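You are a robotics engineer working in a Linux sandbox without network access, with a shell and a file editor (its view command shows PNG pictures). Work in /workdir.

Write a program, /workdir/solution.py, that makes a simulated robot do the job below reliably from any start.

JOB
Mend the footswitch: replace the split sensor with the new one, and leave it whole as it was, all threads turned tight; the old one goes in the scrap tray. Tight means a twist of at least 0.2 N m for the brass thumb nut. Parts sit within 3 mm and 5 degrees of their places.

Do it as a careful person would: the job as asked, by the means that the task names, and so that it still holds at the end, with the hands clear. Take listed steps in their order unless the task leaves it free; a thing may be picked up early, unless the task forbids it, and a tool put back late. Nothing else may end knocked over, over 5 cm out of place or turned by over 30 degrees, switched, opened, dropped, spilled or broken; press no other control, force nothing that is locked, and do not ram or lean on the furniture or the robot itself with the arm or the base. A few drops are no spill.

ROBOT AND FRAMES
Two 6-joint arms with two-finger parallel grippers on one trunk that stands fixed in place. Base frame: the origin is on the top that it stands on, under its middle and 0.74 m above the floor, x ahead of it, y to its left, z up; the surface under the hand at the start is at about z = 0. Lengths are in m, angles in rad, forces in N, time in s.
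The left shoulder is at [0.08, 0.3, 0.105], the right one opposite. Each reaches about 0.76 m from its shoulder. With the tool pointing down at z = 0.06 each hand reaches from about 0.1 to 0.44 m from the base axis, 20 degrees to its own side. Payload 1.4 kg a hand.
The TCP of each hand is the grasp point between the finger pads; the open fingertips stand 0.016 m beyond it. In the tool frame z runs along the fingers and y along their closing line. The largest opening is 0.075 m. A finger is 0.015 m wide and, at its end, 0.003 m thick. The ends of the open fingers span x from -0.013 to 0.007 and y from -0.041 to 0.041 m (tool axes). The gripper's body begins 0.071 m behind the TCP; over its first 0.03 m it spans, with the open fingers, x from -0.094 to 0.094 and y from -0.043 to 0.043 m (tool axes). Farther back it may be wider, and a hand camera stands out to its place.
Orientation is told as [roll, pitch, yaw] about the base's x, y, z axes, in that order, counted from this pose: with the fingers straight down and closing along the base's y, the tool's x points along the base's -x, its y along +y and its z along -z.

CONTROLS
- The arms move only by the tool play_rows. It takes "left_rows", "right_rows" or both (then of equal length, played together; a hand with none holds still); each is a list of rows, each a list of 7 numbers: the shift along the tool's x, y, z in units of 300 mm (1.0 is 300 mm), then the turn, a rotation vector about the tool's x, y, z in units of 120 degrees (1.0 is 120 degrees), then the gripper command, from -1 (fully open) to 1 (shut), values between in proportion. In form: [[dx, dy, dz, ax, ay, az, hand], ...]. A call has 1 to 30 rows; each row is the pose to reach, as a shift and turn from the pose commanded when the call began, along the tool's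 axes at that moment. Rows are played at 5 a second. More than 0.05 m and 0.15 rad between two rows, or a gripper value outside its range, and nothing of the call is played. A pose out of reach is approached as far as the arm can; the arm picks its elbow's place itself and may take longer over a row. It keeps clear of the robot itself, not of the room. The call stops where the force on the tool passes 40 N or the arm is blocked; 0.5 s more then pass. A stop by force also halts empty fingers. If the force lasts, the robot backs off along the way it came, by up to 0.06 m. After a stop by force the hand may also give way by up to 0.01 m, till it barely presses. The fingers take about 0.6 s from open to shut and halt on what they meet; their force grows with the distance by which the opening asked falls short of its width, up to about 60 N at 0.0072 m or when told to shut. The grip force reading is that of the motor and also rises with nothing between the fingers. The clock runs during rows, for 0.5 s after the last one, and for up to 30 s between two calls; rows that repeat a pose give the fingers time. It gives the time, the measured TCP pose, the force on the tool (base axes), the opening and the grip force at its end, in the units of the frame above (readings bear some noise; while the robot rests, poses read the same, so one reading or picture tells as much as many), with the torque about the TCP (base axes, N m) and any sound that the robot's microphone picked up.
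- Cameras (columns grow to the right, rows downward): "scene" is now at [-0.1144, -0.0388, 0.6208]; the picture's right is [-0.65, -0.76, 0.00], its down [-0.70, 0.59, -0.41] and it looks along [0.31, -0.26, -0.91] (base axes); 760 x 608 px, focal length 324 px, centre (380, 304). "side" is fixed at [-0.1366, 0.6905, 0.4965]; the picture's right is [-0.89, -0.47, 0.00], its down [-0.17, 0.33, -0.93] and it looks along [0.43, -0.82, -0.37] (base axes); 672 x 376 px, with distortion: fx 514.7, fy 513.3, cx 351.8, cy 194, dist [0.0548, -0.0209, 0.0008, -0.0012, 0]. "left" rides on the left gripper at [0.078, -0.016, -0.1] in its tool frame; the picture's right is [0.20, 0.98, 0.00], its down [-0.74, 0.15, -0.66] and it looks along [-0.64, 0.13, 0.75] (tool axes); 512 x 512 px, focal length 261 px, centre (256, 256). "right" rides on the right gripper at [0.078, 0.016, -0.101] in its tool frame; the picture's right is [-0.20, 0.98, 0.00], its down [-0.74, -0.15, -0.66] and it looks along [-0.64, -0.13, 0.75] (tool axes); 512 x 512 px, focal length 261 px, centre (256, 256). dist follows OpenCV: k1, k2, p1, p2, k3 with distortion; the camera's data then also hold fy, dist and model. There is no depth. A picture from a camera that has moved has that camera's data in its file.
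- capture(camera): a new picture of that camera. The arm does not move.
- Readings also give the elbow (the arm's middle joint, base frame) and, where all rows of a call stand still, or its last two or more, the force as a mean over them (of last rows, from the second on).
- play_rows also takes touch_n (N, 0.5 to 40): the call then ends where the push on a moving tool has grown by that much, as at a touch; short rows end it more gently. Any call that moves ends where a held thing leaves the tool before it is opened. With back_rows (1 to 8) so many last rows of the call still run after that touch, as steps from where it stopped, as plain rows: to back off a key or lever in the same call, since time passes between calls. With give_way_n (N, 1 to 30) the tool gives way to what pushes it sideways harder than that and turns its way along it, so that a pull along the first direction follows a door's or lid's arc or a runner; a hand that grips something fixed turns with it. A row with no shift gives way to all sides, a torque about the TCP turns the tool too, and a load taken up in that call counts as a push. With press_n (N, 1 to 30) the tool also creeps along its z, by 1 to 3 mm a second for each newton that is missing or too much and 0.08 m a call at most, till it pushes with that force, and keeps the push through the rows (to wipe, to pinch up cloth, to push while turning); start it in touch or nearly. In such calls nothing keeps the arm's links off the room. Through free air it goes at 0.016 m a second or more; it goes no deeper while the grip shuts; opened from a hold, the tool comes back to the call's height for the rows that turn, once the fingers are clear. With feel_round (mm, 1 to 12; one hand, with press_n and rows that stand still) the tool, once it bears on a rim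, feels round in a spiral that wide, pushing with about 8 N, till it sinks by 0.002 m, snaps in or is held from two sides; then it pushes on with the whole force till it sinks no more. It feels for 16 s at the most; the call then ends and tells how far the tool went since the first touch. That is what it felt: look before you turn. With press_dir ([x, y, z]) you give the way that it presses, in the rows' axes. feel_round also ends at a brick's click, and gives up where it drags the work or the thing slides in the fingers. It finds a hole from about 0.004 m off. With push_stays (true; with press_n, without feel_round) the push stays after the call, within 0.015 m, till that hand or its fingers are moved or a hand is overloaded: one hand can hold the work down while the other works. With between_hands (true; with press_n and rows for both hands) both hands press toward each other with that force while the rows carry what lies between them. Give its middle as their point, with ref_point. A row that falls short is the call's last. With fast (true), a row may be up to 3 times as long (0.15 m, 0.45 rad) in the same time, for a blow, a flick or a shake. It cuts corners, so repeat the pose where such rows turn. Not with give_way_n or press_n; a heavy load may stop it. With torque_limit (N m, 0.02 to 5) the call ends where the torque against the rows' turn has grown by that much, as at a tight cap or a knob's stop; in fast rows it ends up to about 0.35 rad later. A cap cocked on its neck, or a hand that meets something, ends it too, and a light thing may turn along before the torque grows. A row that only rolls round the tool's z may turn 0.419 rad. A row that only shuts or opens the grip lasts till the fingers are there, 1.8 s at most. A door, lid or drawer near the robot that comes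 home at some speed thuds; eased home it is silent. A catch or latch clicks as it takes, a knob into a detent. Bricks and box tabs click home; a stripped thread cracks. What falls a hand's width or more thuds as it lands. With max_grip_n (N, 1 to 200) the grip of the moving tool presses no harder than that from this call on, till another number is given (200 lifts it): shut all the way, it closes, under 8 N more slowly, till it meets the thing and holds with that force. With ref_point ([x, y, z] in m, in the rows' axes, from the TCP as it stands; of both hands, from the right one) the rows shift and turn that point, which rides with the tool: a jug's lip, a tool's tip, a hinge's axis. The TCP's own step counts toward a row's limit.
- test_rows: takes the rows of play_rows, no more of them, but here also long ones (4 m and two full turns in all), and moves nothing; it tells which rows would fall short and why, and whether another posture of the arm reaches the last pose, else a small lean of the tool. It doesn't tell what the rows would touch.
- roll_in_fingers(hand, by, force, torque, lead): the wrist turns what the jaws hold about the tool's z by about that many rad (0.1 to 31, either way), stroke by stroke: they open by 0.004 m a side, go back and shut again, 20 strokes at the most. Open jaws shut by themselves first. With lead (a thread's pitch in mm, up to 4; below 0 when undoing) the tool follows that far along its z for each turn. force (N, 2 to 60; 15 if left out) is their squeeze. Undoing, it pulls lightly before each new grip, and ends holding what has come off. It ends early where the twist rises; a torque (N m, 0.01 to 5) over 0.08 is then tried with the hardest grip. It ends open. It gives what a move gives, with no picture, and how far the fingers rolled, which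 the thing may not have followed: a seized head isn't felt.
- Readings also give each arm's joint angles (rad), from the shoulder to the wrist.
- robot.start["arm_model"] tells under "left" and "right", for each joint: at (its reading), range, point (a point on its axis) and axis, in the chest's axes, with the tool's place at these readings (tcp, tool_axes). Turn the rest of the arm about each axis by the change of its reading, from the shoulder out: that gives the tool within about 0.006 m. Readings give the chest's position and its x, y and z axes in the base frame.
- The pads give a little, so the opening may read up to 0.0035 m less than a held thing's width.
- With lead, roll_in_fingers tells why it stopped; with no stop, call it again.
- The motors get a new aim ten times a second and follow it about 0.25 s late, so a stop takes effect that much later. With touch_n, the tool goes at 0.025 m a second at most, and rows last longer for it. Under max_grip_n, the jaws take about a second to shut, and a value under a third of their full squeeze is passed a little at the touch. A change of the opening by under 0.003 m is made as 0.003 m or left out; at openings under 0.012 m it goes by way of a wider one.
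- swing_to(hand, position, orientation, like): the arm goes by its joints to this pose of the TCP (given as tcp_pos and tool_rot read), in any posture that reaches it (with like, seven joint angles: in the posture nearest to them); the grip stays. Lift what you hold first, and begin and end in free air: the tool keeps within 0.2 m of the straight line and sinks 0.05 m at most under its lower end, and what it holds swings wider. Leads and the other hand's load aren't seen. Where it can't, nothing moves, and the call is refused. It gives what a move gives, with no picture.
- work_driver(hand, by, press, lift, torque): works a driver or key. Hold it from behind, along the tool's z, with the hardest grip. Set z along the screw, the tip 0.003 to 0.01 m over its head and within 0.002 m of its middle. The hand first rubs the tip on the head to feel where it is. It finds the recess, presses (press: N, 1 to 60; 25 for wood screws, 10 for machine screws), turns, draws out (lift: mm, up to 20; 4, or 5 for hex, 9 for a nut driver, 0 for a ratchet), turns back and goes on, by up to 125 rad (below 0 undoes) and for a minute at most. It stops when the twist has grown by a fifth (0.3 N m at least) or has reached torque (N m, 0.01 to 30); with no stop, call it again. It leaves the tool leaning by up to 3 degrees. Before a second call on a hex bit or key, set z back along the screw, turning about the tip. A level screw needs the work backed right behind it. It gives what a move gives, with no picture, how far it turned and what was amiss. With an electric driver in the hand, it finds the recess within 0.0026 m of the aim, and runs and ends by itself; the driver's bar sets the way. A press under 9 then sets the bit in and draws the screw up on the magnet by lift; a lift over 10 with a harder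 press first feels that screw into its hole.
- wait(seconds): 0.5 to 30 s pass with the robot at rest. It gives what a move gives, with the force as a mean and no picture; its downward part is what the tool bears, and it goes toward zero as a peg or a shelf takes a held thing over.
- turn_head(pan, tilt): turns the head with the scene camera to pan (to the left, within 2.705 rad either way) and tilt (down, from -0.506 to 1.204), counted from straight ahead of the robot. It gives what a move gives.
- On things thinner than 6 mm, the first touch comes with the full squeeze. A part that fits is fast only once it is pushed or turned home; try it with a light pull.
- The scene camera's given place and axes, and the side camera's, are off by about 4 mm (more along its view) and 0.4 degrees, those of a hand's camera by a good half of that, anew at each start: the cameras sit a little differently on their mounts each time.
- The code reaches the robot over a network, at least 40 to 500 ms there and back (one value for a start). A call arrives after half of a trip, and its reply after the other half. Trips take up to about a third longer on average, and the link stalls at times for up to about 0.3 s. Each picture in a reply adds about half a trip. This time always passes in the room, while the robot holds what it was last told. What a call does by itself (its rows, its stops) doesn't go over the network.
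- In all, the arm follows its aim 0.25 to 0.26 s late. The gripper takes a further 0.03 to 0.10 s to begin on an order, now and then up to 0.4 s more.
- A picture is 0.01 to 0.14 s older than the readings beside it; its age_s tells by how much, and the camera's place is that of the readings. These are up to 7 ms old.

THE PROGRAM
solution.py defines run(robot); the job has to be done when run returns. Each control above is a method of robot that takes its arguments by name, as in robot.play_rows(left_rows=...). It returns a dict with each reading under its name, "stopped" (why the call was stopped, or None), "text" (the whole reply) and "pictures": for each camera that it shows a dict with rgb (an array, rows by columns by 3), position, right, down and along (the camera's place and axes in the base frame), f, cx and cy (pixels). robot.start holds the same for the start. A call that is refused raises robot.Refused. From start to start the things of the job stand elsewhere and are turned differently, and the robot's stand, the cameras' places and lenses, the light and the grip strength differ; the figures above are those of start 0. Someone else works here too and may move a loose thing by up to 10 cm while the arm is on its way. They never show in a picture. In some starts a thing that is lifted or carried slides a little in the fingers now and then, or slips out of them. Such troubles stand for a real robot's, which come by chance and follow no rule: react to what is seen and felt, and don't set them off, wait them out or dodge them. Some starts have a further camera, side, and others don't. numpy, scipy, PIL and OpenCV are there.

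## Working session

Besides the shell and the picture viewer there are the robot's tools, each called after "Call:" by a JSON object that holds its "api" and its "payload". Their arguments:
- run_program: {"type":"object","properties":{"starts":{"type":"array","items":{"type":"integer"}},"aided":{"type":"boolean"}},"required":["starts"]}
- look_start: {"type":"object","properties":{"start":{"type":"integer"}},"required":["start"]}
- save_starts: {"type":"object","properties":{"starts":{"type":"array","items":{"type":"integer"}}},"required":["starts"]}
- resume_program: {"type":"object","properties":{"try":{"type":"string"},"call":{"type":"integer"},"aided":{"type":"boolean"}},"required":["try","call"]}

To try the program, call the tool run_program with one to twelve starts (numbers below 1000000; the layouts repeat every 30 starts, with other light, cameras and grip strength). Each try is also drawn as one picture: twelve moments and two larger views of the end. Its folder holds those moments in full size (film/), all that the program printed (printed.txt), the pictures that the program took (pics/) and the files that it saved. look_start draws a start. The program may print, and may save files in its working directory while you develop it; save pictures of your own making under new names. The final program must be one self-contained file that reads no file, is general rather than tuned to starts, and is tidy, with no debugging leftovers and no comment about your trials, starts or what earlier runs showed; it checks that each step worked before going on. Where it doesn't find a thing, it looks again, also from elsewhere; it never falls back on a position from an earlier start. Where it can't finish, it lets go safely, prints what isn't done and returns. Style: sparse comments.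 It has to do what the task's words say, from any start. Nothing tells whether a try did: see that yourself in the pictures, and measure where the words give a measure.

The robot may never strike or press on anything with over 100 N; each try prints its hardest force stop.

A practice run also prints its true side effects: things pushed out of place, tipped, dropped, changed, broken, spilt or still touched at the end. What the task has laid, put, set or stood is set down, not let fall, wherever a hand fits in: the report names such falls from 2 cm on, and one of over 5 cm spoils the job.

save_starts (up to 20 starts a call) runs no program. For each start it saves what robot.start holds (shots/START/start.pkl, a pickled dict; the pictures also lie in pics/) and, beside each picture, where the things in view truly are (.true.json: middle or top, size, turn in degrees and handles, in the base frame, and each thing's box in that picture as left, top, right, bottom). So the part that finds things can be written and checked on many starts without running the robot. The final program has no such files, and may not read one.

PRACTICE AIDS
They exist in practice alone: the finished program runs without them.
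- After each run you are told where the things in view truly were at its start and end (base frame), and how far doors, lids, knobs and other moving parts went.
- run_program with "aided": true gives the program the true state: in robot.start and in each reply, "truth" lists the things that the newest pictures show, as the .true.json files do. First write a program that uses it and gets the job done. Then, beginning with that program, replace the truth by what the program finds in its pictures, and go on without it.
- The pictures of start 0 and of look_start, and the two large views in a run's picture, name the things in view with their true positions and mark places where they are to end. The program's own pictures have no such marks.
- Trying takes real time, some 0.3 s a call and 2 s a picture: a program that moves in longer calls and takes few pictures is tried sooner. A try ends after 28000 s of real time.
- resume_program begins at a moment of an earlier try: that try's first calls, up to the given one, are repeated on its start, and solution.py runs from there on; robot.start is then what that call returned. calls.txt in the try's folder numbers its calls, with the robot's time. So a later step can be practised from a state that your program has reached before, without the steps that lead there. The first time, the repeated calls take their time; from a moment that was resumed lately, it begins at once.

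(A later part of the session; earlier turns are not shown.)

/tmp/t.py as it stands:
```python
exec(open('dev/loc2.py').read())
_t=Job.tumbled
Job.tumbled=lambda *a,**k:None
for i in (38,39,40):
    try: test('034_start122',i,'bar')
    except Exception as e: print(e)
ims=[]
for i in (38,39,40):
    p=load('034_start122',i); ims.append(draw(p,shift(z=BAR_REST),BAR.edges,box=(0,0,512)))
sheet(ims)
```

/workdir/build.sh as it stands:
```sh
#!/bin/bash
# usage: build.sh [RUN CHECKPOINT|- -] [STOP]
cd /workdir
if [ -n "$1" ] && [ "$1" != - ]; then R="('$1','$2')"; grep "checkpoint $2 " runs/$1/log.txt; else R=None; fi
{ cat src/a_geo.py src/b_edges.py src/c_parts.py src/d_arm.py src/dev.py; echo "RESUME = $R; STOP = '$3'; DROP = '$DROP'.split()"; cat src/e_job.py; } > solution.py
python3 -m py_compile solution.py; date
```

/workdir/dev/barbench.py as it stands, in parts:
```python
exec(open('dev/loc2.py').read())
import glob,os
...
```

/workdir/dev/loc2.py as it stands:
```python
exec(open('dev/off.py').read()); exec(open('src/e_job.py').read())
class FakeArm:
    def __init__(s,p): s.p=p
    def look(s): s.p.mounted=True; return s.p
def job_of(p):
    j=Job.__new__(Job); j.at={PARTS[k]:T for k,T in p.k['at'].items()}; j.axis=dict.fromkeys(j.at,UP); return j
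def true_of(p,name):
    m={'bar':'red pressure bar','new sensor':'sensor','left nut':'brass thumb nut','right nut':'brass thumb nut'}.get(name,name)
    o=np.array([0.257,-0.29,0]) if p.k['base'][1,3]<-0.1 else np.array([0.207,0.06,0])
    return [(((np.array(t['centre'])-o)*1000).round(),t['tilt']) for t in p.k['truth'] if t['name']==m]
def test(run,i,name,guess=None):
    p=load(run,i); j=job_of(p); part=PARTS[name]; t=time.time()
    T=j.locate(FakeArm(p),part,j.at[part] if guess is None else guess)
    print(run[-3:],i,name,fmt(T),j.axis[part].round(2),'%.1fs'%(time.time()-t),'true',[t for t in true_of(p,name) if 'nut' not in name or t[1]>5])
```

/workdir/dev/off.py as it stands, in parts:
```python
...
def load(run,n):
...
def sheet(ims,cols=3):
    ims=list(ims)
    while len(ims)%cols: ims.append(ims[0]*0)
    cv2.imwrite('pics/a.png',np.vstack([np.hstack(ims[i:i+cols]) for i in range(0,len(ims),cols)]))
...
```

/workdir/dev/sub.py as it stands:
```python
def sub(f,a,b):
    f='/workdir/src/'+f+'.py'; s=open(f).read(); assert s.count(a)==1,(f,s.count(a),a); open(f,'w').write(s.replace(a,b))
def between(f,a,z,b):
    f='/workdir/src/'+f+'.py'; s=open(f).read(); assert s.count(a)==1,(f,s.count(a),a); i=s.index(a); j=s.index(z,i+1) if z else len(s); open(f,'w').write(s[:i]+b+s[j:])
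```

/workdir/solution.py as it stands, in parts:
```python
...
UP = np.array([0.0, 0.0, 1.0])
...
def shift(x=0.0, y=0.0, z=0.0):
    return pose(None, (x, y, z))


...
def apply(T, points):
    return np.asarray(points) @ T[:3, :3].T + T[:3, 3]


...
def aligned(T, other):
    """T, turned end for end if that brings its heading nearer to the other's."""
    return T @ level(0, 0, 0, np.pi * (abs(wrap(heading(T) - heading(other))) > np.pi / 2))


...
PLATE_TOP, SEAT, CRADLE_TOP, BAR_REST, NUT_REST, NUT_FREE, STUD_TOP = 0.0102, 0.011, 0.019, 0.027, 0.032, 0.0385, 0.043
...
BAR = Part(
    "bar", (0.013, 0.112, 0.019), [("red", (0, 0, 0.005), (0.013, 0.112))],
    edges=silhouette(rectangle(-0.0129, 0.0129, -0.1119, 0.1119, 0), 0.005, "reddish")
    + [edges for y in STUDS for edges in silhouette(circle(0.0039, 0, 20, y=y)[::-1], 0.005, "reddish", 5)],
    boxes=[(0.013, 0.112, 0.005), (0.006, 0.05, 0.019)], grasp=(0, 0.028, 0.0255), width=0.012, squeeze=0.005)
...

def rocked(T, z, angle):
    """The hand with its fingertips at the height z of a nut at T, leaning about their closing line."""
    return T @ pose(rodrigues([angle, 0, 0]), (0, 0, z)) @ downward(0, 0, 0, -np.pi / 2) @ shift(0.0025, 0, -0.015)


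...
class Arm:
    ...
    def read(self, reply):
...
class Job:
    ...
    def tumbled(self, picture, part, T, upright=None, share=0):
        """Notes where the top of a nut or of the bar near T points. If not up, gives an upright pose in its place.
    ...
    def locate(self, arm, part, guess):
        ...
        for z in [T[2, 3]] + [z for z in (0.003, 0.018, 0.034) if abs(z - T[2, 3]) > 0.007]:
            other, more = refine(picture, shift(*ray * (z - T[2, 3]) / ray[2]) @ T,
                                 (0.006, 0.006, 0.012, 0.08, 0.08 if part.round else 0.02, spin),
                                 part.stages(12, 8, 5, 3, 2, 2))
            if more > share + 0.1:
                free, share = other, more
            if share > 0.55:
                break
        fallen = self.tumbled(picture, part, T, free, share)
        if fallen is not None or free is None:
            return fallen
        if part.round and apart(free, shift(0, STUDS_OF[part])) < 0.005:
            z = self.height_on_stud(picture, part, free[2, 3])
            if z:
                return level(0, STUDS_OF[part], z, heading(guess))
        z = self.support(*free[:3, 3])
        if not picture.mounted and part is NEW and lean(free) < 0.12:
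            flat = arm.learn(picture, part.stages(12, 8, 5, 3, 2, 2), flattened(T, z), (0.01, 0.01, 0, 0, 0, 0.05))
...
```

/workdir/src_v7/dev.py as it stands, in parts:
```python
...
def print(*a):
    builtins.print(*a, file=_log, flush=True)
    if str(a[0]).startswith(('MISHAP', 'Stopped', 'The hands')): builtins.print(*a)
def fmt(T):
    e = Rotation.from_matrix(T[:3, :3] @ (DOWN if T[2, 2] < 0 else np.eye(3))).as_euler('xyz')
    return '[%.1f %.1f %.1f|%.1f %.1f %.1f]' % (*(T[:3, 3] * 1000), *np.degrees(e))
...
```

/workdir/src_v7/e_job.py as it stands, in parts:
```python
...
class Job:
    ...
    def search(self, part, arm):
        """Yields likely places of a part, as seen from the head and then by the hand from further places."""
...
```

View /workdir/pics/a.png

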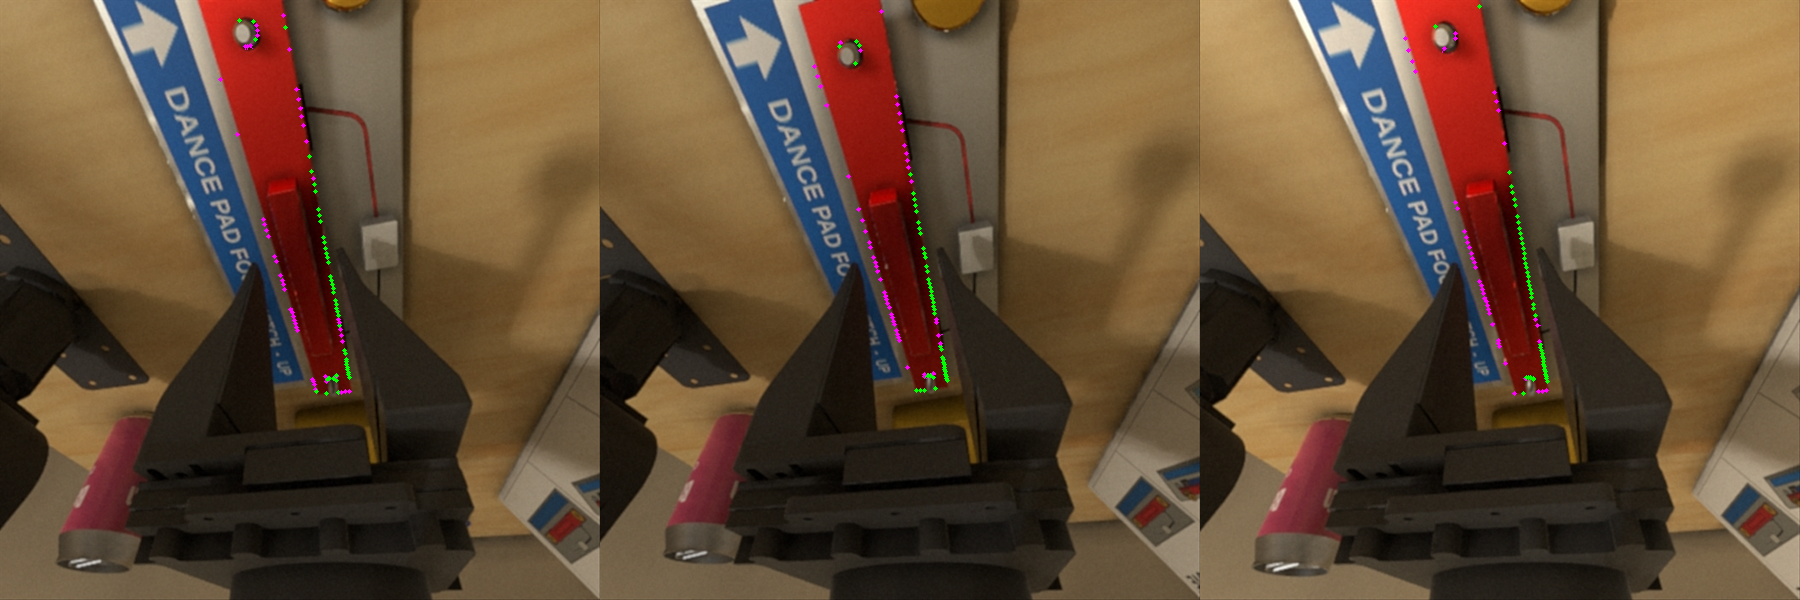

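```bash
cd /workdir; cat > /tmp/e.py <<'E'
exec(open('/workdir/dev/sub.py').read())
sub('e_job','''        fallen = self.tumbled(picture, part, T, free, share)
''','''        if part is BAR and free is not None and threaded(free):
            self.axis[part] = UP
            return aligned(shift(z=BAR_REST), free)
        fallen = self.tumbled(picture, part, T, free, share)
''')
sub('c_parts','''def rocked(''','''def threaded(T):
    """Whether the bar at T lies in line with the studs and so low that both must be in its holes."""
    x, _, z = apply(T, BAR.ends).T
    return abs(x).max() < 0.004 and abs(T[1, 3]) < 0.02 and T[2, 3] > CRADLE_TOP and z.max() < BAR_REST + 0.004


def rocked(''')
E
python3 /tmp/e.py; python3 /tmp/t.py | grep "^122"; ./build.sh - -; grep -n "^RESUME" solution.py
```

```text
122 38 bar [0.0 0.0 27.0|0.0 0.0 0.0] [0. 0. 1.] 0.5s true [(array([-1.,  0., 37.]), 0)]
122 39 bar [0.0 0.0 27.0|0.0 0.0 0.0] [0. 0. 1.] 0.4s true [(array([-1.,  0., 37.]), 0)]
122 40 bar [0.0 0.0 27.0|0.0 0.0 0.0] [0. 0. 1.] 0.4s true [(array([-1.,  0., 37.]), 0)]
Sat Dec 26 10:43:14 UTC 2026
903:RESUME = None; STOP = ''; DROP = ''.split()
```

Call:
{"api": "run_program", "payload": {"starts": [124,125,128,110,112,117,159,165,168,174,179,163], "aided": true}}

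```text
start 124: the program ran to its end; ended at 635 s after 325 calls; force stops 0; side effects: none; picture: runs/035_start124/film.png
truly, at the start (base frame, m): sensor middle [0.252, -0.045, 0.008], turned 34.0 degrees; red pressure bar middle [0.257, -0.29, 0.037], turned -90.0 degrees; brass thumb nut middle [0.257, -0.193, 0.039], turned -90.0 degrees; brass thumb nut middle [0.257, -0.387, 0.039], turned -90.0 degrees; split sensor middle [0.257, -0.29, 0.019], turned -90.0 degrees; scrap tray top [0.257, -0.556, 0.004], turned -102.0 degrees; yellow lead middle [0.344, 0.29, 0.003]; red lead middle [0.344, 0.36, 0.003]; green lead middle [0.344, 0.22, 0.003]; sensor mount middle [0.257, -0.29, 0.022], turned -90.0 degrees; teal t-shirt middle [0.53, -0.166, 0.046], its own corners (two of the hem, then the upper outer ends) [[0.629, -0.209, 0.002], [0.597, -0.19, 0.002], [0.627, -0.127, 0.031], [0.626, -0.14, 0.004]], the middle of its top edge [0.472, -0.145, 0.079], 13% lying open; yellow jack plug middle [0.217, 0.312, 0.007], turned -96.0 degrees; yellow jack plug middle [0.217, 0.268, 0.007], turned -114.0 degrees; red jack plug middle [0.217, 0.338, 0.007], turned -95.0 degrees; green jack plug middle [0.217, 0.242, 0.007], turned -111.0 degrees; red jack plug middle [0.217, 0.382, 0.007], turned -95.0 degrees
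truly, at the end (base frame, m): sensor middle [0.256, -0.29, 0.019], turned 89.0 degrees; red pressure bar middle [0.256, -0.291, 0.037], turned -90.0 degrees; brass thumb nut middle [0.257, -0.193, 0.039], turned -111.0 degrees; brass thumb nut middle [0.256, -0.387, 0.039], turned -67.0 degrees; split sensor middle [0.256, -0.562, 0.012], turned -102.0 degrees; scrap tray top [0.257, -0.556, 0.004], turned -102.0 degrees; yellow lead middle [0.344, 0.29, 0.003]; red lead middle [0.344, 0.36, 0.003]; sensor mount middle [0.256, -0.29, 0.022], turned -90.0 degrees; green lead middle [0.344, 0.22, 0.003]; yellow jack plug middle [0.217, 0.312, 0.007], turned -96.0 degrees; yellow jack plug middle [0.217, 0.268, 0.007], turned -114.0 degrees; red jack plug middle [0.217, 0.338, 0.007], turned -95.0 degrees; green jack plug middle [0.217, 0.242, 0.007], turned -111.0 degrees; red jack plug middle [0.217, 0.382, 0.007], turned -95.0 degrees; green jack plug middle [0.217, 0.198, 0.007], turned -101.0 degrees

start 125: the program ran to its end; ended at 584 s after 319 calls; force stops 0; side effects: none; picture: runs/035_start125/film.png
truly, at the start (base frame, m): sensor middle [0.267, -0.053, 0.008], turned -18.0 degrees; red pressure bar middle [0.257, -0.29, 0.037], turned -90.0 degrees; brass thumb nut middle [0.257, -0.193, 0.039], turned -90.0 degrees; brass thumb nut middle [0.257, -0.387, 0.039], turned -90.0 degrees; split sensor middle [0.257, -0.29, 0.019], turned -90.0 degrees; scrap tray top [0.227, -0.564, 0.004], turned -97.0 degrees; yellow lead middle [0.344, 0.29, 0.003]; red lead middle [0.344, 0.36, 0.003]; green lead middle [0.344, 0.22, 0.003]; sensor mount middle [0.257, -0.29, 0.022], turned -90.0 degrees; teal t-shirt middle [0.53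, -0.166, 0.046], its own corners (two of the hem, then the upper outer ends) [[0.629, -0.209, 0.002], [0.597, -0.19, 0.002], [0.627, -0.127, 0.031], [0.626, -0.14, 0.004]], the middle of its top edge [0.472, -0.145, 0.079], 13% lying open; yellow jack plug middle [0.217, 0.312, 0.007], turned -96.0 degrees; yellow jack plug middle [0.217, 0.268, 0.007], turned -114.0 degrees; red jack plug middle [0.217, 0.338, 0.007], turned -95.0 degrees; green jack plug middle [0.217, 0.242, 0.007], turned -111.0 degrees; red jack plug middle [0.217, 0.382, 0.007], turned -95.0 degrees
truly, at the end (base frame, m): sensor middle [0.255, -0.289, 0.019], turned -90.0 degrees; red pressure bar middle [0.255, -0.289, 0.037], turned -90.0 degrees; brass thumb nut middle [0.256, -0.193, 0.039], turned -112.0 degrees; brass thumb nut middle [0.256, -0.387, 0.039], turned -112.0 degrees; split sensor middle [0.226, -0.563, 0.012], turned -94.0 degrees; scrap tray top [0.227, -0.564, 0.004], turned -97.0 degrees; yellow lead middle [0.344, 0.29, 0.003]; sensor mount middle [0.256, -0.29, 0.022], turned -90.0 degrees; red lead middle [0.344, 0.36, 0.003]; green lead middle [0.344, 0.22, 0.003]; yellow jack plug middle [0.217, 0.312, 0.007], turned -96.0 degrees; yellow jack plug middle [0.217, 0.268, 0.007], turned -114.0 degrees; red jack plug middle [0.217, 0.338, 0.007], turned -95.0 degrees; green jack plug middle [0.217, 0.242, 0.007], turned -111.0 degrees; red jack plug middle [0.217, 0.382, 0.007], turned -95.0 degrees; green jack plug middle [0.217, 0.198, 0.007], turned -101.0 degrees

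start 128: the program ran to its end; ended at 643 s after 357 calls; force stops 0; side effects: none; picture: runs/035_start128/film.png
truly, at the start (base frame, m): sensor middle [0.237, -0.036, 0.008], turned 1.0 degrees; red pressure bar middle [0.257, -0.29, 0.037], turned -90.0 degrees; brass thumb nut middle [0.257, -0.193, 0.039], turned -90.0 degrees; brass thumb nut middle [0.257, -0.387, 0.039], turned -90.0 degrees; split sensor middle [0.257, -0.29, 0.019], turned -90.0 degrees; scrap tray top [0.231, -0.551, 0.004], turned -82.0 degrees; sensor mount middle [0.257, -0.29, 0.022], turned -90.0 degrees; yellow lead middle [0.344, 0.29, 0.003]; red lead middle [0.344, 0.36, 0.003]; green lead middle [0.344, 0.22, 0.003]; yellow jack plug middle [0.217, 0.312, 0.007], turned -96.0 degrees; yellow jack plug middle [0.217, 0.268, 0.007], turned -114.0 degrees; red jack plug middle [0.217, 0.338, 0.007], turned -95.0 degrees; green jack plug middle [0.217, 0.242, 0.007], turned -111.0 degrees; red jack plug middle [0.217, 0.382, 0.007], turned -95.0 degrees; green jack plug middle [0.217, 0.198, 0.007], turned -101.0 degrees
truly, at the end (base frame, m): sensor middle [0.256, -0.29, 0.019], turned 90.0 degrees; red pressure bar middle [0.255, -0.291, 0.037], turned -91.0 degrees; brass thumb nut middle [0.256, -0.193, 0.039], turned -115.0 degrees; brass thumb nut middle [0.255, -0.387, 0.039], turned -104.0 degrees; split sensor middle [0.23, -0.547, 0.012], turned -78.0 degrees; scrap tray top [0.231, -0.551, 0.004], turned -82.0 degrees; yellow lead middle [0.344, 0.29, 0.003]; sensor mount middle [0.256, -0.29, 0.022], turned -90.0 degrees; red lead middle [0.344, 0.36, 0.003]; green lead middle [0.344, 0.22, 0.003]; yellow jack plug middle [0.217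, 0.312, 0.007], turned -96.0 degrees; yellow jack plug middle [0.217, 0.268, 0.007], turned -114.0 degrees; red jack plug middle [0.217, 0.338, 0.007], turned -95.0 degrees; green jack plug middle [0.217, 0.242, 0.007], turned -111.0 degrees; footswitch leaflet middle [0.45, -0.487, 0.133], turned -91.0 degrees; scrap tray middle [0.231, -0.551, 0.014], turned -82.0 degrees
MISHAP the bar slipped out

start 110: the program ran to its end; ended at 541 s after 303 calls; force stops 0; side effects: none; picture: runs/035_start110/film.png
truly, at the start (base frame, m): sensor middle [0.268, 0.025, 0.008], turned 159.0 degrees; red pressure bar middle [0.257, -0.29, 0.037], turned -90.0 degrees; brass thumb nut middle [0.257, -0.193, 0.039], turned -90.0 degrees; brass thumb nut middle [0.257, -0.387, 0.039], turned -90.0 degrees; split sensor middle [0.257, -0.29, 0.019], turned -90.0 degrees; scrap tray top [0.208, -0.547, 0.004], turned -93.0 degrees; yellow lead middle [0.344, 0.29, 0.003]; red lead middle [0.344, 0.36, 0.003]; green lead middle [0.344, 0.22, 0.003]; sensor mount middle [0.257, -0.29, 0.022], turned -90.0 degrees; teal t-shirt middle [0.53, -0.166, 0.046], its own corners (two of the hem, then the upper outer ends) [[0.629, -0.209, 0.002], [0.597, -0.19, 0.002], [0.627, -0.127, 0.031], [0.626, -0.14, 0.004]], the middle of its top edge [0.472, -0.145, 0.079], 13% lying open; yellow jack plug middle [0.217, 0.312, 0.007], turned -96.0 degrees; yellow jack plug middle [0.217, 0.268, 0.007], turned -114.0 degrees; red jack plug middle [0.217, 0.338, 0.007], turned -95.0 degrees; green jack plug middle [0.217, 0.242, 0.007], turned -111.0 degrees; red jack plug middle [0.217, 0.382, 0.007], turned -95.0 degrees
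truly, at the end (base frame, m): sensor middle [0.256, -0.29, 0.019], turned 90.0 degrees; red pressure bar middle [0.256, -0.291, 0.037], turned -90.0 degrees; brass thumb nut middle [0.256, -0.193, 0.039], turned -111.0 degrees; brass thumb nut middle [0.256, -0.387, 0.039], turned -107.0 degrees; split sensor middle [0.205, -0.551, 0.012], turned -94.0 degrees; scrap tray top [0.208, -0.547, 0.004], turned -93.0 degrees; yellow lead middle [0.344, 0.29, 0.003]; red lead middle [0.344, 0.36, 0.003]; green lead middle [0.344, 0.22, 0.003]; sensor mount middle [0.256, -0.29, 0.022], turned -90.0 degrees; yellow jack plug middle [0.217, 0.312, 0.007], turned -96.0 degrees; yellow jack plug middle [0.217, 0.268, 0.007], turned -114.0 degrees; red jack plug middle [0.217, 0.338, 0.007], turned -95.0 degrees; green jack plug middle [0.217, 0.242, 0.007], turned -111.0 degrees; red jack plug middle [0.217, 0.382, 0.007], turned -95.0 degrees; green jack plug middle [0.217, 0.198, 0.007], turned -101.0 degrees

start 112: the program ran to its end; ended at 598 s after 322 calls; force stops 0; side effects: none; picture: runs/035_start112/film.png
truly, at the start (base frame, m): sensor middle [0.236, -0.045, 0.008], turned -100.0 degrees; red pressure bar middle [0.257, -0.29, 0.037], turned -90.0 degrees; brass thumb nut middle [0.257, -0.193, 0.039], turned -90.0 degrees; brass thumb nut middle [0.257, -0.387, 0.039], turned -90.0 degrees; split sensor middle [0.257, -0.29, 0.019], turned -90.0 degrees; scrap tray top [0.232, -0.545, 0.004], turned -104.0 degrees; yellow lead middle [0.344, 0.29, 0.003]; red lead middle [0.344, 0.36, 0.003]; green lead middle [0.344, 0.22, 0.003]; teal t-shirt middle [0.53, -0.166, 0.046], its own corners (two of the hem, then the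 upper outer ends) [[0.629, -0.209, 0.002], [0.597, -0.19, 0.002], [0.627, -0.127, 0.031], [0.626, -0.14, 0.004]], the middle of its top edge [0.472, -0.145, 0.079], 13% lying open; sensor mount middle [0.257, -0.29, 0.022], turned -90.0 degrees; yellow jack plug middle [0.217, 0.312, 0.007], turned -96.0 degrees; yellow jack plug middle [0.217, 0.268, 0.007], turned -114.0 degrees; red jack plug middle [0.217, 0.338, 0.007], turned -95.0 degrees; green jack plug middle [0.217, 0.242, 0.007], turned -111.0 degrees; red jack plug middle [0.217, 0.382, 0.007], turned -95.0 degrees
truly, at the end (base frame, m): sensor middle [0.256, -0.291, 0.019], turned -90.0 degrees; red pressure bar middle [0.255, -0.29, 0.037], turned -90.0 degrees; brass thumb nut middle [0.256, -0.193, 0.039], turned -110.0 degrees; brass thumb nut middle [0.256, -0.387, 0.039], turned -106.0 degrees; split sensor middle [0.229, -0.556, 0.012], turned -102.0 degrees; scrap tray top [0.232, -0.545, 0.004], turned -104.0 degrees; yellow lead middle [0.344, 0.29, 0.003]; sensor mount middle [0.256, -0.29, 0.022], turned -90.0 degrees; red lead middle [0.344, 0.36, 0.003]; green lead middle [0.344, 0.22, 0.003]; yellow jack plug middle [0.217, 0.312, 0.007], turned -96.0 degrees; yellow jack plug middle [0.217, 0.268, 0.007], turned -114.0 degrees; red jack plug middle [0.217, 0.338, 0.007], turned -95.0 degrees; green jack plug middle [0.217, 0.242, 0.007], turned -111.0 degrees; scrap tray middle [0.232, -0.545, 0.014], turned -104.0 degrees; red jack plug middle [0.217, 0.382, 0.007], turned -95.0 degrees

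start 117: the program ran to its end; ended at 580 s after 335 calls; force stops 0; side effects: none; picture: runs/035_start117/film.png
truly, at the start (base frame, m): sensor middle [0.277, -0.085, 0.008], turned -157.0 degrees; red pressure bar middle [0.257, -0.29, 0.037], turned -90.0 degrees; brass thumb nut middle [0.257, -0.193, 0.039], turned -90.0 degrees; brass thumb nut middle [0.257, -0.387, 0.039], turned -90.0 degrees; split sensor middle [0.257, -0.29, 0.019], turned -90.0 degrees; scrap tray top [0.201, -0.574, 0.004], turned -101.0 degrees; yellow lead middle [0.344, 0.29, 0.003]; red lead middle [0.344, 0.36, 0.003]; green lead middle [0.344, 0.22, 0.003]; sensor mount middle [0.257, -0.29, 0.022], turned -90.0 degrees; teal t-shirt middle [0.53, -0.166, 0.046], its own corners (two of the hem, then the upper outer ends) [[0.629, -0.209, 0.002], [0.597, -0.19, 0.002], [0.627, -0.127, 0.031], [0.626, -0.14, 0.004]], the middle of its top edge [0.472, -0.145, 0.079], 13% lying open; yellow jack plug middle [0.217, 0.312, 0.007], turned -96.0 degrees; yellow jack plug middle [0.217, 0.268, 0.007], turned -114.0 degrees; red jack plug middle [0.217, 0.338, 0.007], turned -95.0 degrees; green jack plug middle [0.217, 0.242, 0.007], turned -111.0 degrees; red jack plug middle [0.217, 0.382, 0.007], turned -95.0 degrees
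truly, at the end (base frame, m): sensor middle [0.256, -0.29, 0.019], turned -90.0 degrees; red pressure bar middle [0.256, -0.29, 0.037], turned -90.0 degrees; brass thumb nut middle [0.256, -0.193, 0.039], turned -115.0 degrees; brass thumb nut middle [0.257, -0.387, 0.039], turned -110.0 degrees; split sensor middle [0.197, -0.584, 0.012], turned -102.0 degrees; scrap tray top [0.2, -0.573, 0.004], turned -101.0 degrees; yellow lead middle [0.344, 0.29, 0.003]; sensor mount middle [0.256, -0.29, 0.022], turned -90.0 degrees; red lead middle [0.344, 0.36, 0.003]; green lead middle [0.344, 0.22, 0.003]; yellow jack plug middle [0.217, 0.312, 0.007], turned -96.0 degrees; yellow jack plug middle [0.217, 0.268, 0.007], turned -114.0 degrees; red jack plug middle [0.217, 0.338, 0.007], turned -95.0 degrees; green jack plug middle [0.217, 0.242, 0.007], turned -111.0 degrees; red jack plug middle [0.217, 0.382, 0.007], turned -95.0 degrees; green jack plug middle [0.217, 0.198, 0.007], turned -101.0 degrees

start 159: the program ran to its end; ended at 620 s after 326 calls; force stops 0; side effects: none; picture: runs/035_start159/film.png
truly, at the start (base frame, m): sensor middle [0.262, -0.104, 0.008], turned -94.0 degrees; red pressure bar middle [0.257, -0.34, 0.037], turned -90.0 degrees; brass thumb nut middle [0.257, -0.243, 0.039], turned -90.0 degrees; brass thumb nut middle [0.257, -0.437, 0.039], turned -90.0 degrees; split sensor middle [0.257, -0.34, 0.019], turned -90.0 degrees; scrap tray top [0.213, -0.596, 0.004], turned -80.0 degrees; red lead middle [0.344, 0.31, 0.003]; yellow lead middle [0.344, 0.24, 0.003]; teal t-shirt middle [0.53, -0.216, 0.046], its own corners (two of the hem, then the upper outer ends) [[0.629, -0.259, 0.002],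 [0.597, -0.24, 0.002], [0.627, -0.177, 0.031], [0.626, -0.19, 0.004]], the middle of its top edge [0.472, -0.195, 0.079], 13% lying open; green lead middle [0.344, 0.17, 0.003]; sensor mount middle [0.257, -0.34, 0.022], turned -90.0 degrees; red jack plug middle [0.217, 0.288, 0.007], turned -95.0 degrees; yellow jack plug middle [0.217, 0.262, 0.007], turned -96.0 degrees; red jack plug middle [0.217, 0.332, 0.007], turned -95.0 degrees; yellow jack plug middle [0.217, 0.218, 0.007], turned -114.0 degrees; green jack plug middle [0.217, 0.192, 0.007], turned -111.0 degrees
truly, at the end (base frame, m): sensor middle [0.256, -0.34, 0.019], turned -90.0 degrees; red pressure bar middle [0.256, -0.34, 0.037], turned -90.0 degrees; brass thumb nut middle [0.256, -0.243, 0.039], turned -105.0 degrees; brass thumb nut middle [0.256, -0.437, 0.039], turned -117.0 degrees; split sensor middle [0.216, -0.603, 0.012], turned -78.0 degrees; scrap tray top [0.213, -0.596, 0.004], turned -80.0 degrees; sensor mount middle [0.256, -0.34, 0.022], turned -90.0 degrees; red lead middle [0.344, 0.31, 0.003]; yellow lead middle [0.344, 0.24, 0.003]; green lead middle [0.344, 0.17, 0.003]; red jack plug middle [0.217, 0.288, 0.007], turned -95.0 degrees; yellow jack plug middle [0.217, 0.262, 0.007], turned -96.0 degrees; red jack plug middle [0.217, 0.332, 0.007], turned -95.0 degrees; yellow jack plug middle [0.217, 0.218, 0.007], turned -114.0 degrees; green jack plug middle [0.217, 0.192, 0.007], turned -111.0 degrees; green jack plug middle [0.217, 0.148, 0.007], turned -101.0 degrees
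MISHAP the left nut slipped out

start 165: the program ran to its end; ended at 575 s after 330 calls; force stops 0; side effects: none; picture: runs/035_start165/film.png
truly, at the start (base frame, m): sensor middle [0.214, 0.332, 0.008], turned -108.0 degrees; red pressure bar middle [0.207, 0.06, 0.037], turned -90.0 degrees; brass thumb nut middle [0.207, 0.157, 0.039], turned -90.0 degrees; brass thumb nut middle [0.207, -0.037, 0.039], turned -90.0 degrees; split sensor middle [0.207, 0.06, 0.019], turned -90.0 degrees; scrap tray top [0.202, -0.209, 0.004], turned -78.0 degrees; footswitch leaflet middle [0.494, -0.217, 0.133], turned -95.0 degrees; teal t-shirt middle [0.48, 0.184, 0.046], its own corners (two of the hem, then the upper outer ends) [[0.579, 0.141, 0.002], [0.547, 0.16, 0.002], [0.577, 0.223, 0.031], [0.576, 0.21, 0.004]], the middle of its top edge [0.422, 0.205, 0.079], 13% lying open; scrap tray middle [0.202, -0.209, 0.014], turned -78.0 degrees; green lead middle [0.294, 0.57, 0.003]; sensor mount middle [0.207, 0.06, 0.022], turned -90.0 degrees; green jack plug middle [0.167, 0.548, 0.007], turned -101.0 degrees; blue lead middle [0.294, -0.545, 0.003]; yellow lead middle [0.294, 0.64, 0.003]; blue jack plug middle [0.167, -0.523, 0.007], turned 94.0 degrees; green jack plug middle [0.167, 0.592, 0.007], turned -111.0 degrees
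truly, at the end (base frame, m): sensor middle [0.208, 0.06, 0.019], turned 90.0 degrees; red pressure bar middle [0.207, 0.061, 0.037], turned -90.0 degrees; brass thumb nut middle [0.207, 0.157, 0.039], turned -59.0 degrees; brass thumb nut middle [0.207, -0.037, 0.039], turned -141.0 degrees; split sensor middle [0.202, -0.211, 0.012], turned -78.0 degrees; scrap tray top [0.202, -0.209, 0.004], turned -78.0 degrees; scrap tray middle [0.202, -0.209, 0.014], turned -78.0 degrees; blue lead middle [0.294, -0.545, 0.003]; blue jack plug middle [0.167, -0.523, 0.007], turned 94.0 degrees; green lead middle [0.294, 0.57, 0.003]; blue jack plug middle [0.167, -0.567, 0.007], turned -94.0 degrees; footswitch leaflet middle [0.494, -0.217, 0.133], turned -95.0 degrees; green jack plug middle [0.167, 0.592, 0.007], turned -111.0 degrees; teal t-shirt middle [0.48, 0.184, 0.046], its own corners (two of the hem, then the upper outer ends) [[0.579, 0.141, 0.002], [0.547, 0.16, 0.002], [0.577, 0.223, 0.031], [0.576, 0.21, 0.004]], the middle of its top edge [0.422, 0.205, 0.079], 13% lying open; yellow jack plug middle [0.167, 0.618, 0.007], turned -114.0 degrees; sensor mount middle [0.207, 0.06, 0.022], turned -90.0 degrees

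start 168: the program ran to its end; ended at 588 s after 329 calls; force stops 0; side effects: none; picture: runs/035_start168/film.png
truly, at the start (base frame, m): sensor middle [0.249, 0.412, 0.008], turned 37.0 degrees; red pressure bar middle [0.207, 0.06, 0.037], turned -90.0 degrees; brass thumb nut middle [0.207, 0.157, 0.039], turned -90.0 degrees; brass thumb nut middle [0.207, -0.037, 0.039], turned -90.0 degrees; split sensor middle [0.207, 0.06, 0.019], turned -90.0 degrees; scrap tray top [0.204, -0.195, 0.004], turned -88.0 degrees; footswitch leaflet middle [0.433, -0.245, 0.133], turned -75.0 degrees; teal t-shirt middle [0.48, 0.184, 0.046], its own corners (two of the hem, then the upper outer ends) [[0.579, 0.141, 0.002], [0.547, 0.16, 0.002], [0.577, 0.223, 0.031], [0.576, 0.21, 0.004]], the middle of its top edge [0.422, 0.205, 0.079], 13% lying open; scrap tray middle [0.204, -0.195, 0.014], turned -88.0 degrees; blue lead middle [0.294, -0.545, 0.003]; blue jack plug middle [0.167, -0.523, 0.007], turned 94.0 degrees; green lead middle [0.294, 0.57, 0.003]; sensor mount middle [0.207, 0.06, 0.022], turned -90.0 degrees; blue jack plug middle [0.167, -0.567, 0.007], turned -94.0 degrees; green jack plug middle [0.167, 0.548, 0.007], turned -101.0 degrees; empty drink can middle [0.002, -0.12, 0.058], turned -15.0 degrees
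truly, at the end (base frame, m): sensor middle [0.206, 0.061, 0.019], turned -90.0 degrees; red pressure bar middle [0.206, 0.06, 0.037], turned -90.0 degrees; brass thumb nut middle [0.207, 0.157, 0.039], turned -63.0 degrees; brass thumb nut middle [0.207, -0.037, 0.039], turned -142.0 degrees; split sensor middle [0.203, -0.193, 0.012], turned -90.0 degrees; scrap tray top [0.204, -0.195, 0.004], turned -88.0 degrees; footswitch leaflet middle [0.433, -0.245, 0.133], turned -75.0 degrees; blue jack plug middle [0.167, -0.523, 0.007], turned 94.0 degrees; blue lead middle [0.294, -0.545, 0.003]; scrap tray middle [0.204, -0.195, 0.014], turned -88.0 degrees; green lead middle [0.294, 0.57, 0.003]; green jack plug middle [0.167, 0.548, 0.007], turned -101.0 degrees; blue jack plug middle [0.167, -0.567, 0.007], turned -94.0 degrees; green jack plug middle [0.167, 0.592, 0.007], turned -111.0 degrees; teal t-shirt middle [0.48, 0.184, 0.046], its own corners (two of the hem, then the upper outer ends) [[0.579, 0.141, 0.002], [0.547, 0.16, 0.002], [0.577, 0.223, 0.031], [0.576, 0.21, 0.004]], the middle of its top edge [0.422, 0.205, 0.079], 13% lying open; yellow jack plug middle [0.167, 0.618, 0.007], turned -114.0 degrees

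start 174: the program ran to its end; ended at 555 s after 321 calls; force stops 0; side effects: none; picture: runs/035_start174/film.png
truly, at the start (base frame, m): sensor middle [0.234, -0.023, 0.008], turned -29.0 degrees; red pressure bar middle [0.257, -0.34, 0.037], turned -90.0 degrees; brass thumb nut middle [0.257, -0.243, 0.039], turned -90.0 degrees; brass thumb nut middle [0.257, -0.437, 0.039], turned -90.0 degrees; split sensor middle [0.257, -0.34, 0.019], turned -90.0 degrees; scrap tray top [0.259, -0.617, 0.004], turned -102.0 degrees; red lead middle [0.344, 0.31, 0.003]; yellow lead middle [0.344, 0.24, 0.003]; teal t-shirt middle [0.53, -0.216, 0.046], its own corners (two of the hem, then the upper outer ends) [[0.629, -0.259, 0.002], [0.597, -0.24, 0.002], [0.627, -0.177, 0.031], [0.626, -0.19, 0.004]], the middle of its top edge [0.472, -0.195, 0.079], 13% lying open; green lead middle [0.344, 0.17, 0.003]; sensor mount middle [0.257, -0.34, 0.022], turned -90.0 degrees; red jack plug middle [0.217, 0.288, 0.007], turned -95.0 degrees; yellow jack plug middle [0.217, 0.262, 0.007], turned -96.0 degrees; red jack plug middle [0.217, 0.332, 0.007], turned -95.0 degrees; yellow jack plug middle [0.217, 0.218, 0.007], turned -114.0 degrees; green jack plug middle [0.217, 0.192, 0.007], turned -111.0 degrees
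truly, at the end (base frame, m): sensor middle [0.255, -0.34, 0.019], turned -90.0 degrees; red pressure bar middle [0.255, -0.34, 0.037], turned -90.0 degrees; brass thumb nut middle [0.256, -0.243, 0.039], turned -156.0 degrees; brass thumb nut middle [0.256, -0.437, 0.039], turned -152.0 degrees; split sensor middle [0.26, -0.615, 0.012], turned -102.0 degrees; scrap tray top [0.259, -0.617, 0.004], turned -102.0 degrees; sensor mount middle [0.256, -0.34, 0.022], turned -90.0 degrees; red lead middle [0.344, 0.31, 0.003]; yellow lead middle [0.344, 0.24, 0.003]; green lead middle [0.344, 0.17, 0.003]; red jack plug middle [0.217, 0.288, 0.007], turned -95.0 degrees; yellow jack plug middle [0.217, 0.262, 0.007], turned -96.0 degrees; red jack plug middle [0.217, 0.332, 0.007], turned -95.0 degrees; yellow jack plug middle [0.217, 0.218, 0.007], turned -114.0 degrees; green jack plug middle [0.217, 0.192, 0.007], turned -111.0 degrees; green jack plug middle [0.217, 0.148, 0.007], turned -101.0 degrees

start 179: the program ran to its end; ended at 608 s after 337 calls; force stops 0; side effects: none; picture: runs/035_start179/film.png
truly, at the start (base frame, m): sensor middle [0.201, 0.369, 0.008], turned -118.0 degrees; red pressure bar middle [0.207, 0.06, 0.037], turned -90.0 degrees; brass thumb nut middle [0.207, 0.157, 0.039], turned -90.0 degrees; brass thumb nut middle [0.207, -0.037, 0.039], turned -90.0 degrees; split sensor middle [0.207, 0.06, 0.019], turned -90.0 degrees; scrap tray top [0.198, -0.218, 0.004], turned -94.0 degrees; teal t-shirt middle [0.48, 0.184, 0.046], its own corners (two of the hem, then the upper outer ends) [[0.579, 0.141, 0.002], [0.547, 0.16, 0.002], [0.577, 0.223, 0.031], [0.576, 0.21, 0.004]], the middle of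 its top edge [0.422, 0.205, 0.079], 13% lying open; scrap tray middle [0.198, -0.218, 0.014], turned -94.0 degrees; footswitch leaflet middle [0.439, -0.166, 0.133], turned -99.0 degrees; blue lead middle [0.294, -0.545, 0.003]; blue jack plug middle [0.167, -0.523, 0.007], turned 94.0 degrees; green lead middle [0.294, 0.57, 0.003]; blue jack plug middle [0.167, -0.567, 0.007], turned -94.0 degrees; sensor mount middle [0.207, 0.06, 0.022], turned -90.0 degrees; green jack plug middle [0.167, 0.548, 0.007], turned -101.0 degrees; empty drink can middle [0.002, -0.12, 0.058], turned -15.0 degrees
truly, at the end (base frame, m): sensor middle [0.206, 0.061, 0.019], turned 90.0 degrees; red pressure bar middle [0.206, 0.06, 0.037], turned -90.0 degrees; brass thumb nut middle [0.206, 0.157, 0.039], turned -60.0 degrees; brass thumb nut middle [0.207, -0.037, 0.039], turned 101.0 degrees; split sensor middle [0.213, -0.223, 0.012], turned -94.0 degrees; scrap tray top [0.199, -0.219, 0.004], turned -94.0 degrees; scrap tray middle [0.199, -0.219, 0.014], turned -94.0 degrees; blue lead middle [0.294, -0.545, 0.003]; footswitch leaflet middle [0.439, -0.166, 0.133], turned -99.0 degrees; blue jack plug middle [0.167, -0.523, 0.007], turned 94.0 degrees; green lead middle [0.294, 0.57, 0.003]; green jack plug middle [0.167, 0.548, 0.007], turned -101.0 degrees; blue jack plug middle [0.167, -0.567, 0.007], turned -94.0 degrees; green jack plug middle [0.167, 0.592, 0.007], turned -111.0 degrees; teal t-shirt middle [0.48, 0.184, 0.046], its own corners (two of the hem, then the upper outer ends) [[0.579, 0.141, 0.002], [0.547, 0.16, 0.002], [0.577, 0.223, 0.031], [0.576, 0.21, 0.004]], the middle of its top edge [0.422, 0.205, 0.079], 13% lying open; yellow jack plug middle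 [0.167, 0.618, 0.007], turned -114.0 degrees

start 163: the program ran to its end; ended at 620 s after 326 calls; force stops 0; side effects: none; picture: runs/035_start163/film.png
truly, at the start (base frame, m): sensor middle [0.265, -0.051, 0.008], turned 92.0 degrees; red pressure bar middle [0.257, -0.29, 0.037], turned -90.0 degrees; brass thumb nut middle [0.257, -0.193, 0.039], turned -90.0 degrees; brass thumb nut middle [0.257, -0.387, 0.039], turned -90.0 degrees; split sensor middle [0.257, -0.29, 0.019], turned -90.0 degrees; scrap tray top [0.244, -0.577, 0.004], turned -112.0 degrees; yellow lead middle [0.344, 0.29, 0.003]; red lead middle [0.344, 0.36, 0.003]; green lead middle [0.344, 0.22, 0.003]; sensor mount middle [0.257, -0.29, 0.022], turned -90.0 degrees; teal t-shirt middle [0.53, -0.166, 0.046], its own corners (two of the hem, then the upper outer ends) [[0.629, -0.209, 0.002], [0.597, -0.19, 0.002], [0.627, -0.127, 0.031], [0.626, -0.14, 0.004]], the middle of its top edge [0.472, -0.145, 0.079], 13% lying open; yellow jack plug middle [0.217, 0.312, 0.007], turned -96.0 degrees; yellow jack plug middle [0.217, 0.268, 0.007], turned -114.0 degrees; red jack plug middle [0.217, 0.338, 0.007], turned -95.0 degrees; green jack plug middle [0.217, 0.242, 0.007], turned -111.0 degrees; red jack plug middle [0.217, 0.382, 0.007], turned -95.0 degrees
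truly, at the end (base frame, m): sensor middle [0.256, -0.29, 0.019], turned 90.0 degrees; red pressure bar middle [0.255, -0.291, 0.037], turned -90.0 degrees; brass thumb nut middle [0.256, -0.193, 0.039], turned -150.0 degrees; brass thumb nut middle [0.256, -0.387, 0.039], turned -110.0 degrees; split sensor middle [0.242, -0.577, 0.012], turned -110.0 degrees; scrap tray top [0.244, -0.577, 0.004], turned -112.0 degrees; yellow lead middle [0.344, 0.29, 0.003]; red lead middle [0.344, 0.36, 0.003]; sensor mount middle [0.256, -0.29, 0.022], turned -90.0 degrees; green lead middle [0.344, 0.22, 0.003]; yellow jack plug middle [0.217, 0.312, 0.007], turned -96.0 degrees; yellow jack plug middle [0.217, 0.268, 0.007], turned -114.0 degrees; red jack plug middle [0.217, 0.338, 0.007], turned -95.0 degrees; green jack plug middle [0.217, 0.242, 0.007], turned -111.0 degrees; red jack plug middle [0.217, 0.382, 0.007], turned -95.0 degrees; green jack plug middle [0.217, 0.198, 0.007], turned -101.0 degrees
```

```bash
cd /workdir; cp -r src src_v8; cat > dev/tight.py <<'E'
import sys,re,glob
for d in sorted(glob.glob('runs/%s_*'%sys.argv[1])):
    L=open(d+'/log.txt').read().split('\n'); out=[]; seg=[]
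    for l in L:
        if l.startswith('=== checkpoint'):
            n=l.split()[2]
            if n in('nut0','nut1'):
                ms=[float(m.group(1)) for m in (re.search(r' M (-?[\d.]+) G',x) for x in seg) if m]
                out.append('%s %s'%(n,sorted(ms)[-3:]))
            seg=[]
        else: seg.append(l)
    F=max(max(abs(float(v)) for v in m.group(1).split(',')) for m in (re.search(r' F \[([^\]]*)\]',x) for x in L) if m)
    print(d[5:],*out,'Fmax',F,'tumbled',sum('tumbled' in l for l in L),'miss',[l.split()[1] for l in L if l.startswith('  miss')], [l for l in L if l.startswith('MISHAP')])
E
python3 dev/tight.py 035; cat runs/035_start124/printed.txt | head
```

```text
035_start110 nut0 [0.24, 0.35, 0.42] nut1 [0.24, 0.3, 0.43] Fmax 7.6 tumbled 0 miss ['1.71', '0.69', '2.24', '0.72', '1.47', '0.69', '0.85', '0.93', '0.83'] []
035_start112 nut0 [0.27, 0.36, 0.43] nut1 [0.3, 0.38, 0.42] Fmax 8.9 tumbled 0 miss ['1.67', '0.79', '0.75', '0.43', '0.6', '1.13', '1.13', '0.59', '0.74', '0.67'] []
035_start117 nut0 [0.27, 0.39, 0.52] nut1 [0.3, 0.39, 0.47] Fmax 17.1 tumbled 0 miss ['1.13', '0.92', '0.31', '1.55', '2.47', '0.6', '1.44', '0.42', '1.19', '1.19', '0.63', '1.42', '0.5', '0.24'] []
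035_start124 nut0 [0.32, 0.33, 0.4] nut1 [0.13, 0.3, 0.42] Fmax 6.7 tumbled 0 miss ['2.36', '1.54', '1.17', '1.15', '0.88', '2.49', '1.38', '2.96', '1.67', '0.78', '1.16', '0.16', '1.54', '0.79', '1.3', '0.49'] []
035_start125 nut0 [0.25, 0.26, 0.5] nut1 [0.31, 0.39, 0.42] Fmax 8.5 tumbled 0 miss ['3.64', '2.91', '0.48', '2.71', '0.7', '0.71', '0.49', '1.97', '1.11', '1.27', '0.12', '1.95', '0.66'] []
035_start128 nut0 [0.32, 0.39, 0.49] nut1 [0.28, 0.29, 0.41] Fmax 14.1 tumbled 0 miss ['2.61', '1.61', '1.65', '1.33', '0.66', '1.95', '1.97', '1.71', '2.51', '0.59', '0.56', '0.87', '1.37', '0.23', '1.02', '0.91', '0.85'] ['MISHAP the bar slipped out']
035_start159 nut0 [0.17, 0.25, 0.41] nut1 [0.1, 0.12, 0.41] Fmax 8.5 tumbled 0 miss ['2.58', '2.28', '0.31', '2.52', '2.01', '1.05', '0.98', '1.11', '0.63', '0.73', '0.6'] ['MISHAP the left nut slipped out']
035_start163 nut0 [0.26, 0.36, 0.5] nut1 [0.32, 0.39, 0.43] Fmax 8.5 tumbled 0 miss ['3.77', '0.99', '1.37', '0.29', '2.61', '1.57', '0.98', '1.01', '1.1', '1.23', '0.34', '0.65', '0.45'] []
035_start165 nut0 [0.27, 0.39, 0.49] nut1 [0.29, 0.32, 0.41] Fmax 10.5 tumbled 0 miss ['1.17', '3.36', '0.43', '2.05', '0.83', '0.71', '0.61', '0.88', '0.4'] []
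035_start168 nut0 [0.26, 0.34, 0.52] nut1 [0.1, 0.38, 0.61] Fmax 9.2 tumbled 0 miss ['0.84', '1.45', '0.39', '3.55', '1.9', '2.09', '2.23', '0.55', '0.63', '1.69', '0.42'] []
035_start174 nut0 [0.09, 0.26, 0.4] nut1 [0.34, 0.36, 0.47] Fmax 9.8 tumbled 0 miss ['1.33', '0.83', '0.81', '1.11', '0.66', '1.12', '0.33', '0.56'] []
035_start179 nut0 [0.27, 0.28, 0.44] nut1 [0.26, 0.36, 0.42] Fmax 9.0 tumbled 0 miss ['0.56', '0.63', '0.17', '0.36'] []
```

```bash
cd /workdir; grep -il "sound\|crack\|thud" runs/035_*/log.txt; grep -ih "sound\|crack\|thud" runs/035_*/log.txt | cut -c1-250 | head -5; cat > /tmp/t.py <<'E'
exec(open('dev/loc2.py').read())
ims=[]
for run,ids in (('034_start106',(52,53,54)),('034_start119',(54,55,56)),('034_start144',(50,51,52))):
    for i in ids:
        p=load(run,i); im=np.ascontiguousarray(p.rgb[...,::-1]).astype(np.uint8); cv2.putText(im,'%s %d'%(run[-3:],i),(5,20),0,0.7,(255,255,255),2); ims.append(im)
        print(run,i,fmt(p.tool),true_of(p,'split sensor'))
sheet(ims)
E
python3 /tmp/t.py
```

```text
034_start106 52 [-25.6 -210.5 83.6|-0.4 0.5 -86.9] [(array([ -22., -155.,   33.]), 11)]
034_start106 53 [-25.0 -210.5 113.4|0.3 -0.0 -52.6] [(array([ -20., -154.,   33.]), 11)]
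034_start106 54 [-25.5 -181.8 115.9|-0.1 -0.2 8.6] [(array([ -20., -154.,   33.]), 11)]
034_start119 54 [6.8 -194.8 90.1|-0.2 -0.2 87.1] [(array([  15., -131.,   34.]), 99)]
034_start119 55 [4.5 -195.5 116.2|0.3 0.1 49.9] [(array([  15., -131.,   34.]), 99)]
034_start119 56 [3.6 -166.1 113.6|0.3 0.3 112.1] [(array([  15., -131.,   34.]), 99)]
034_start144 50 [6.3 -197.9 83.5|-0.2 0.0 -96.0] [(array([   9., -190.,   36.]), 54)]
034_start144 51 [6.7 -198.0 115.7|0.2 -0.3 -49.6] [(array([   9., -190.,   36.]), 54)]
034_start144 52 [5.3 -168.7 116.1|-0.1 -0.0 11.7] [(array([   9., -190.,   36.]), 54)]
```

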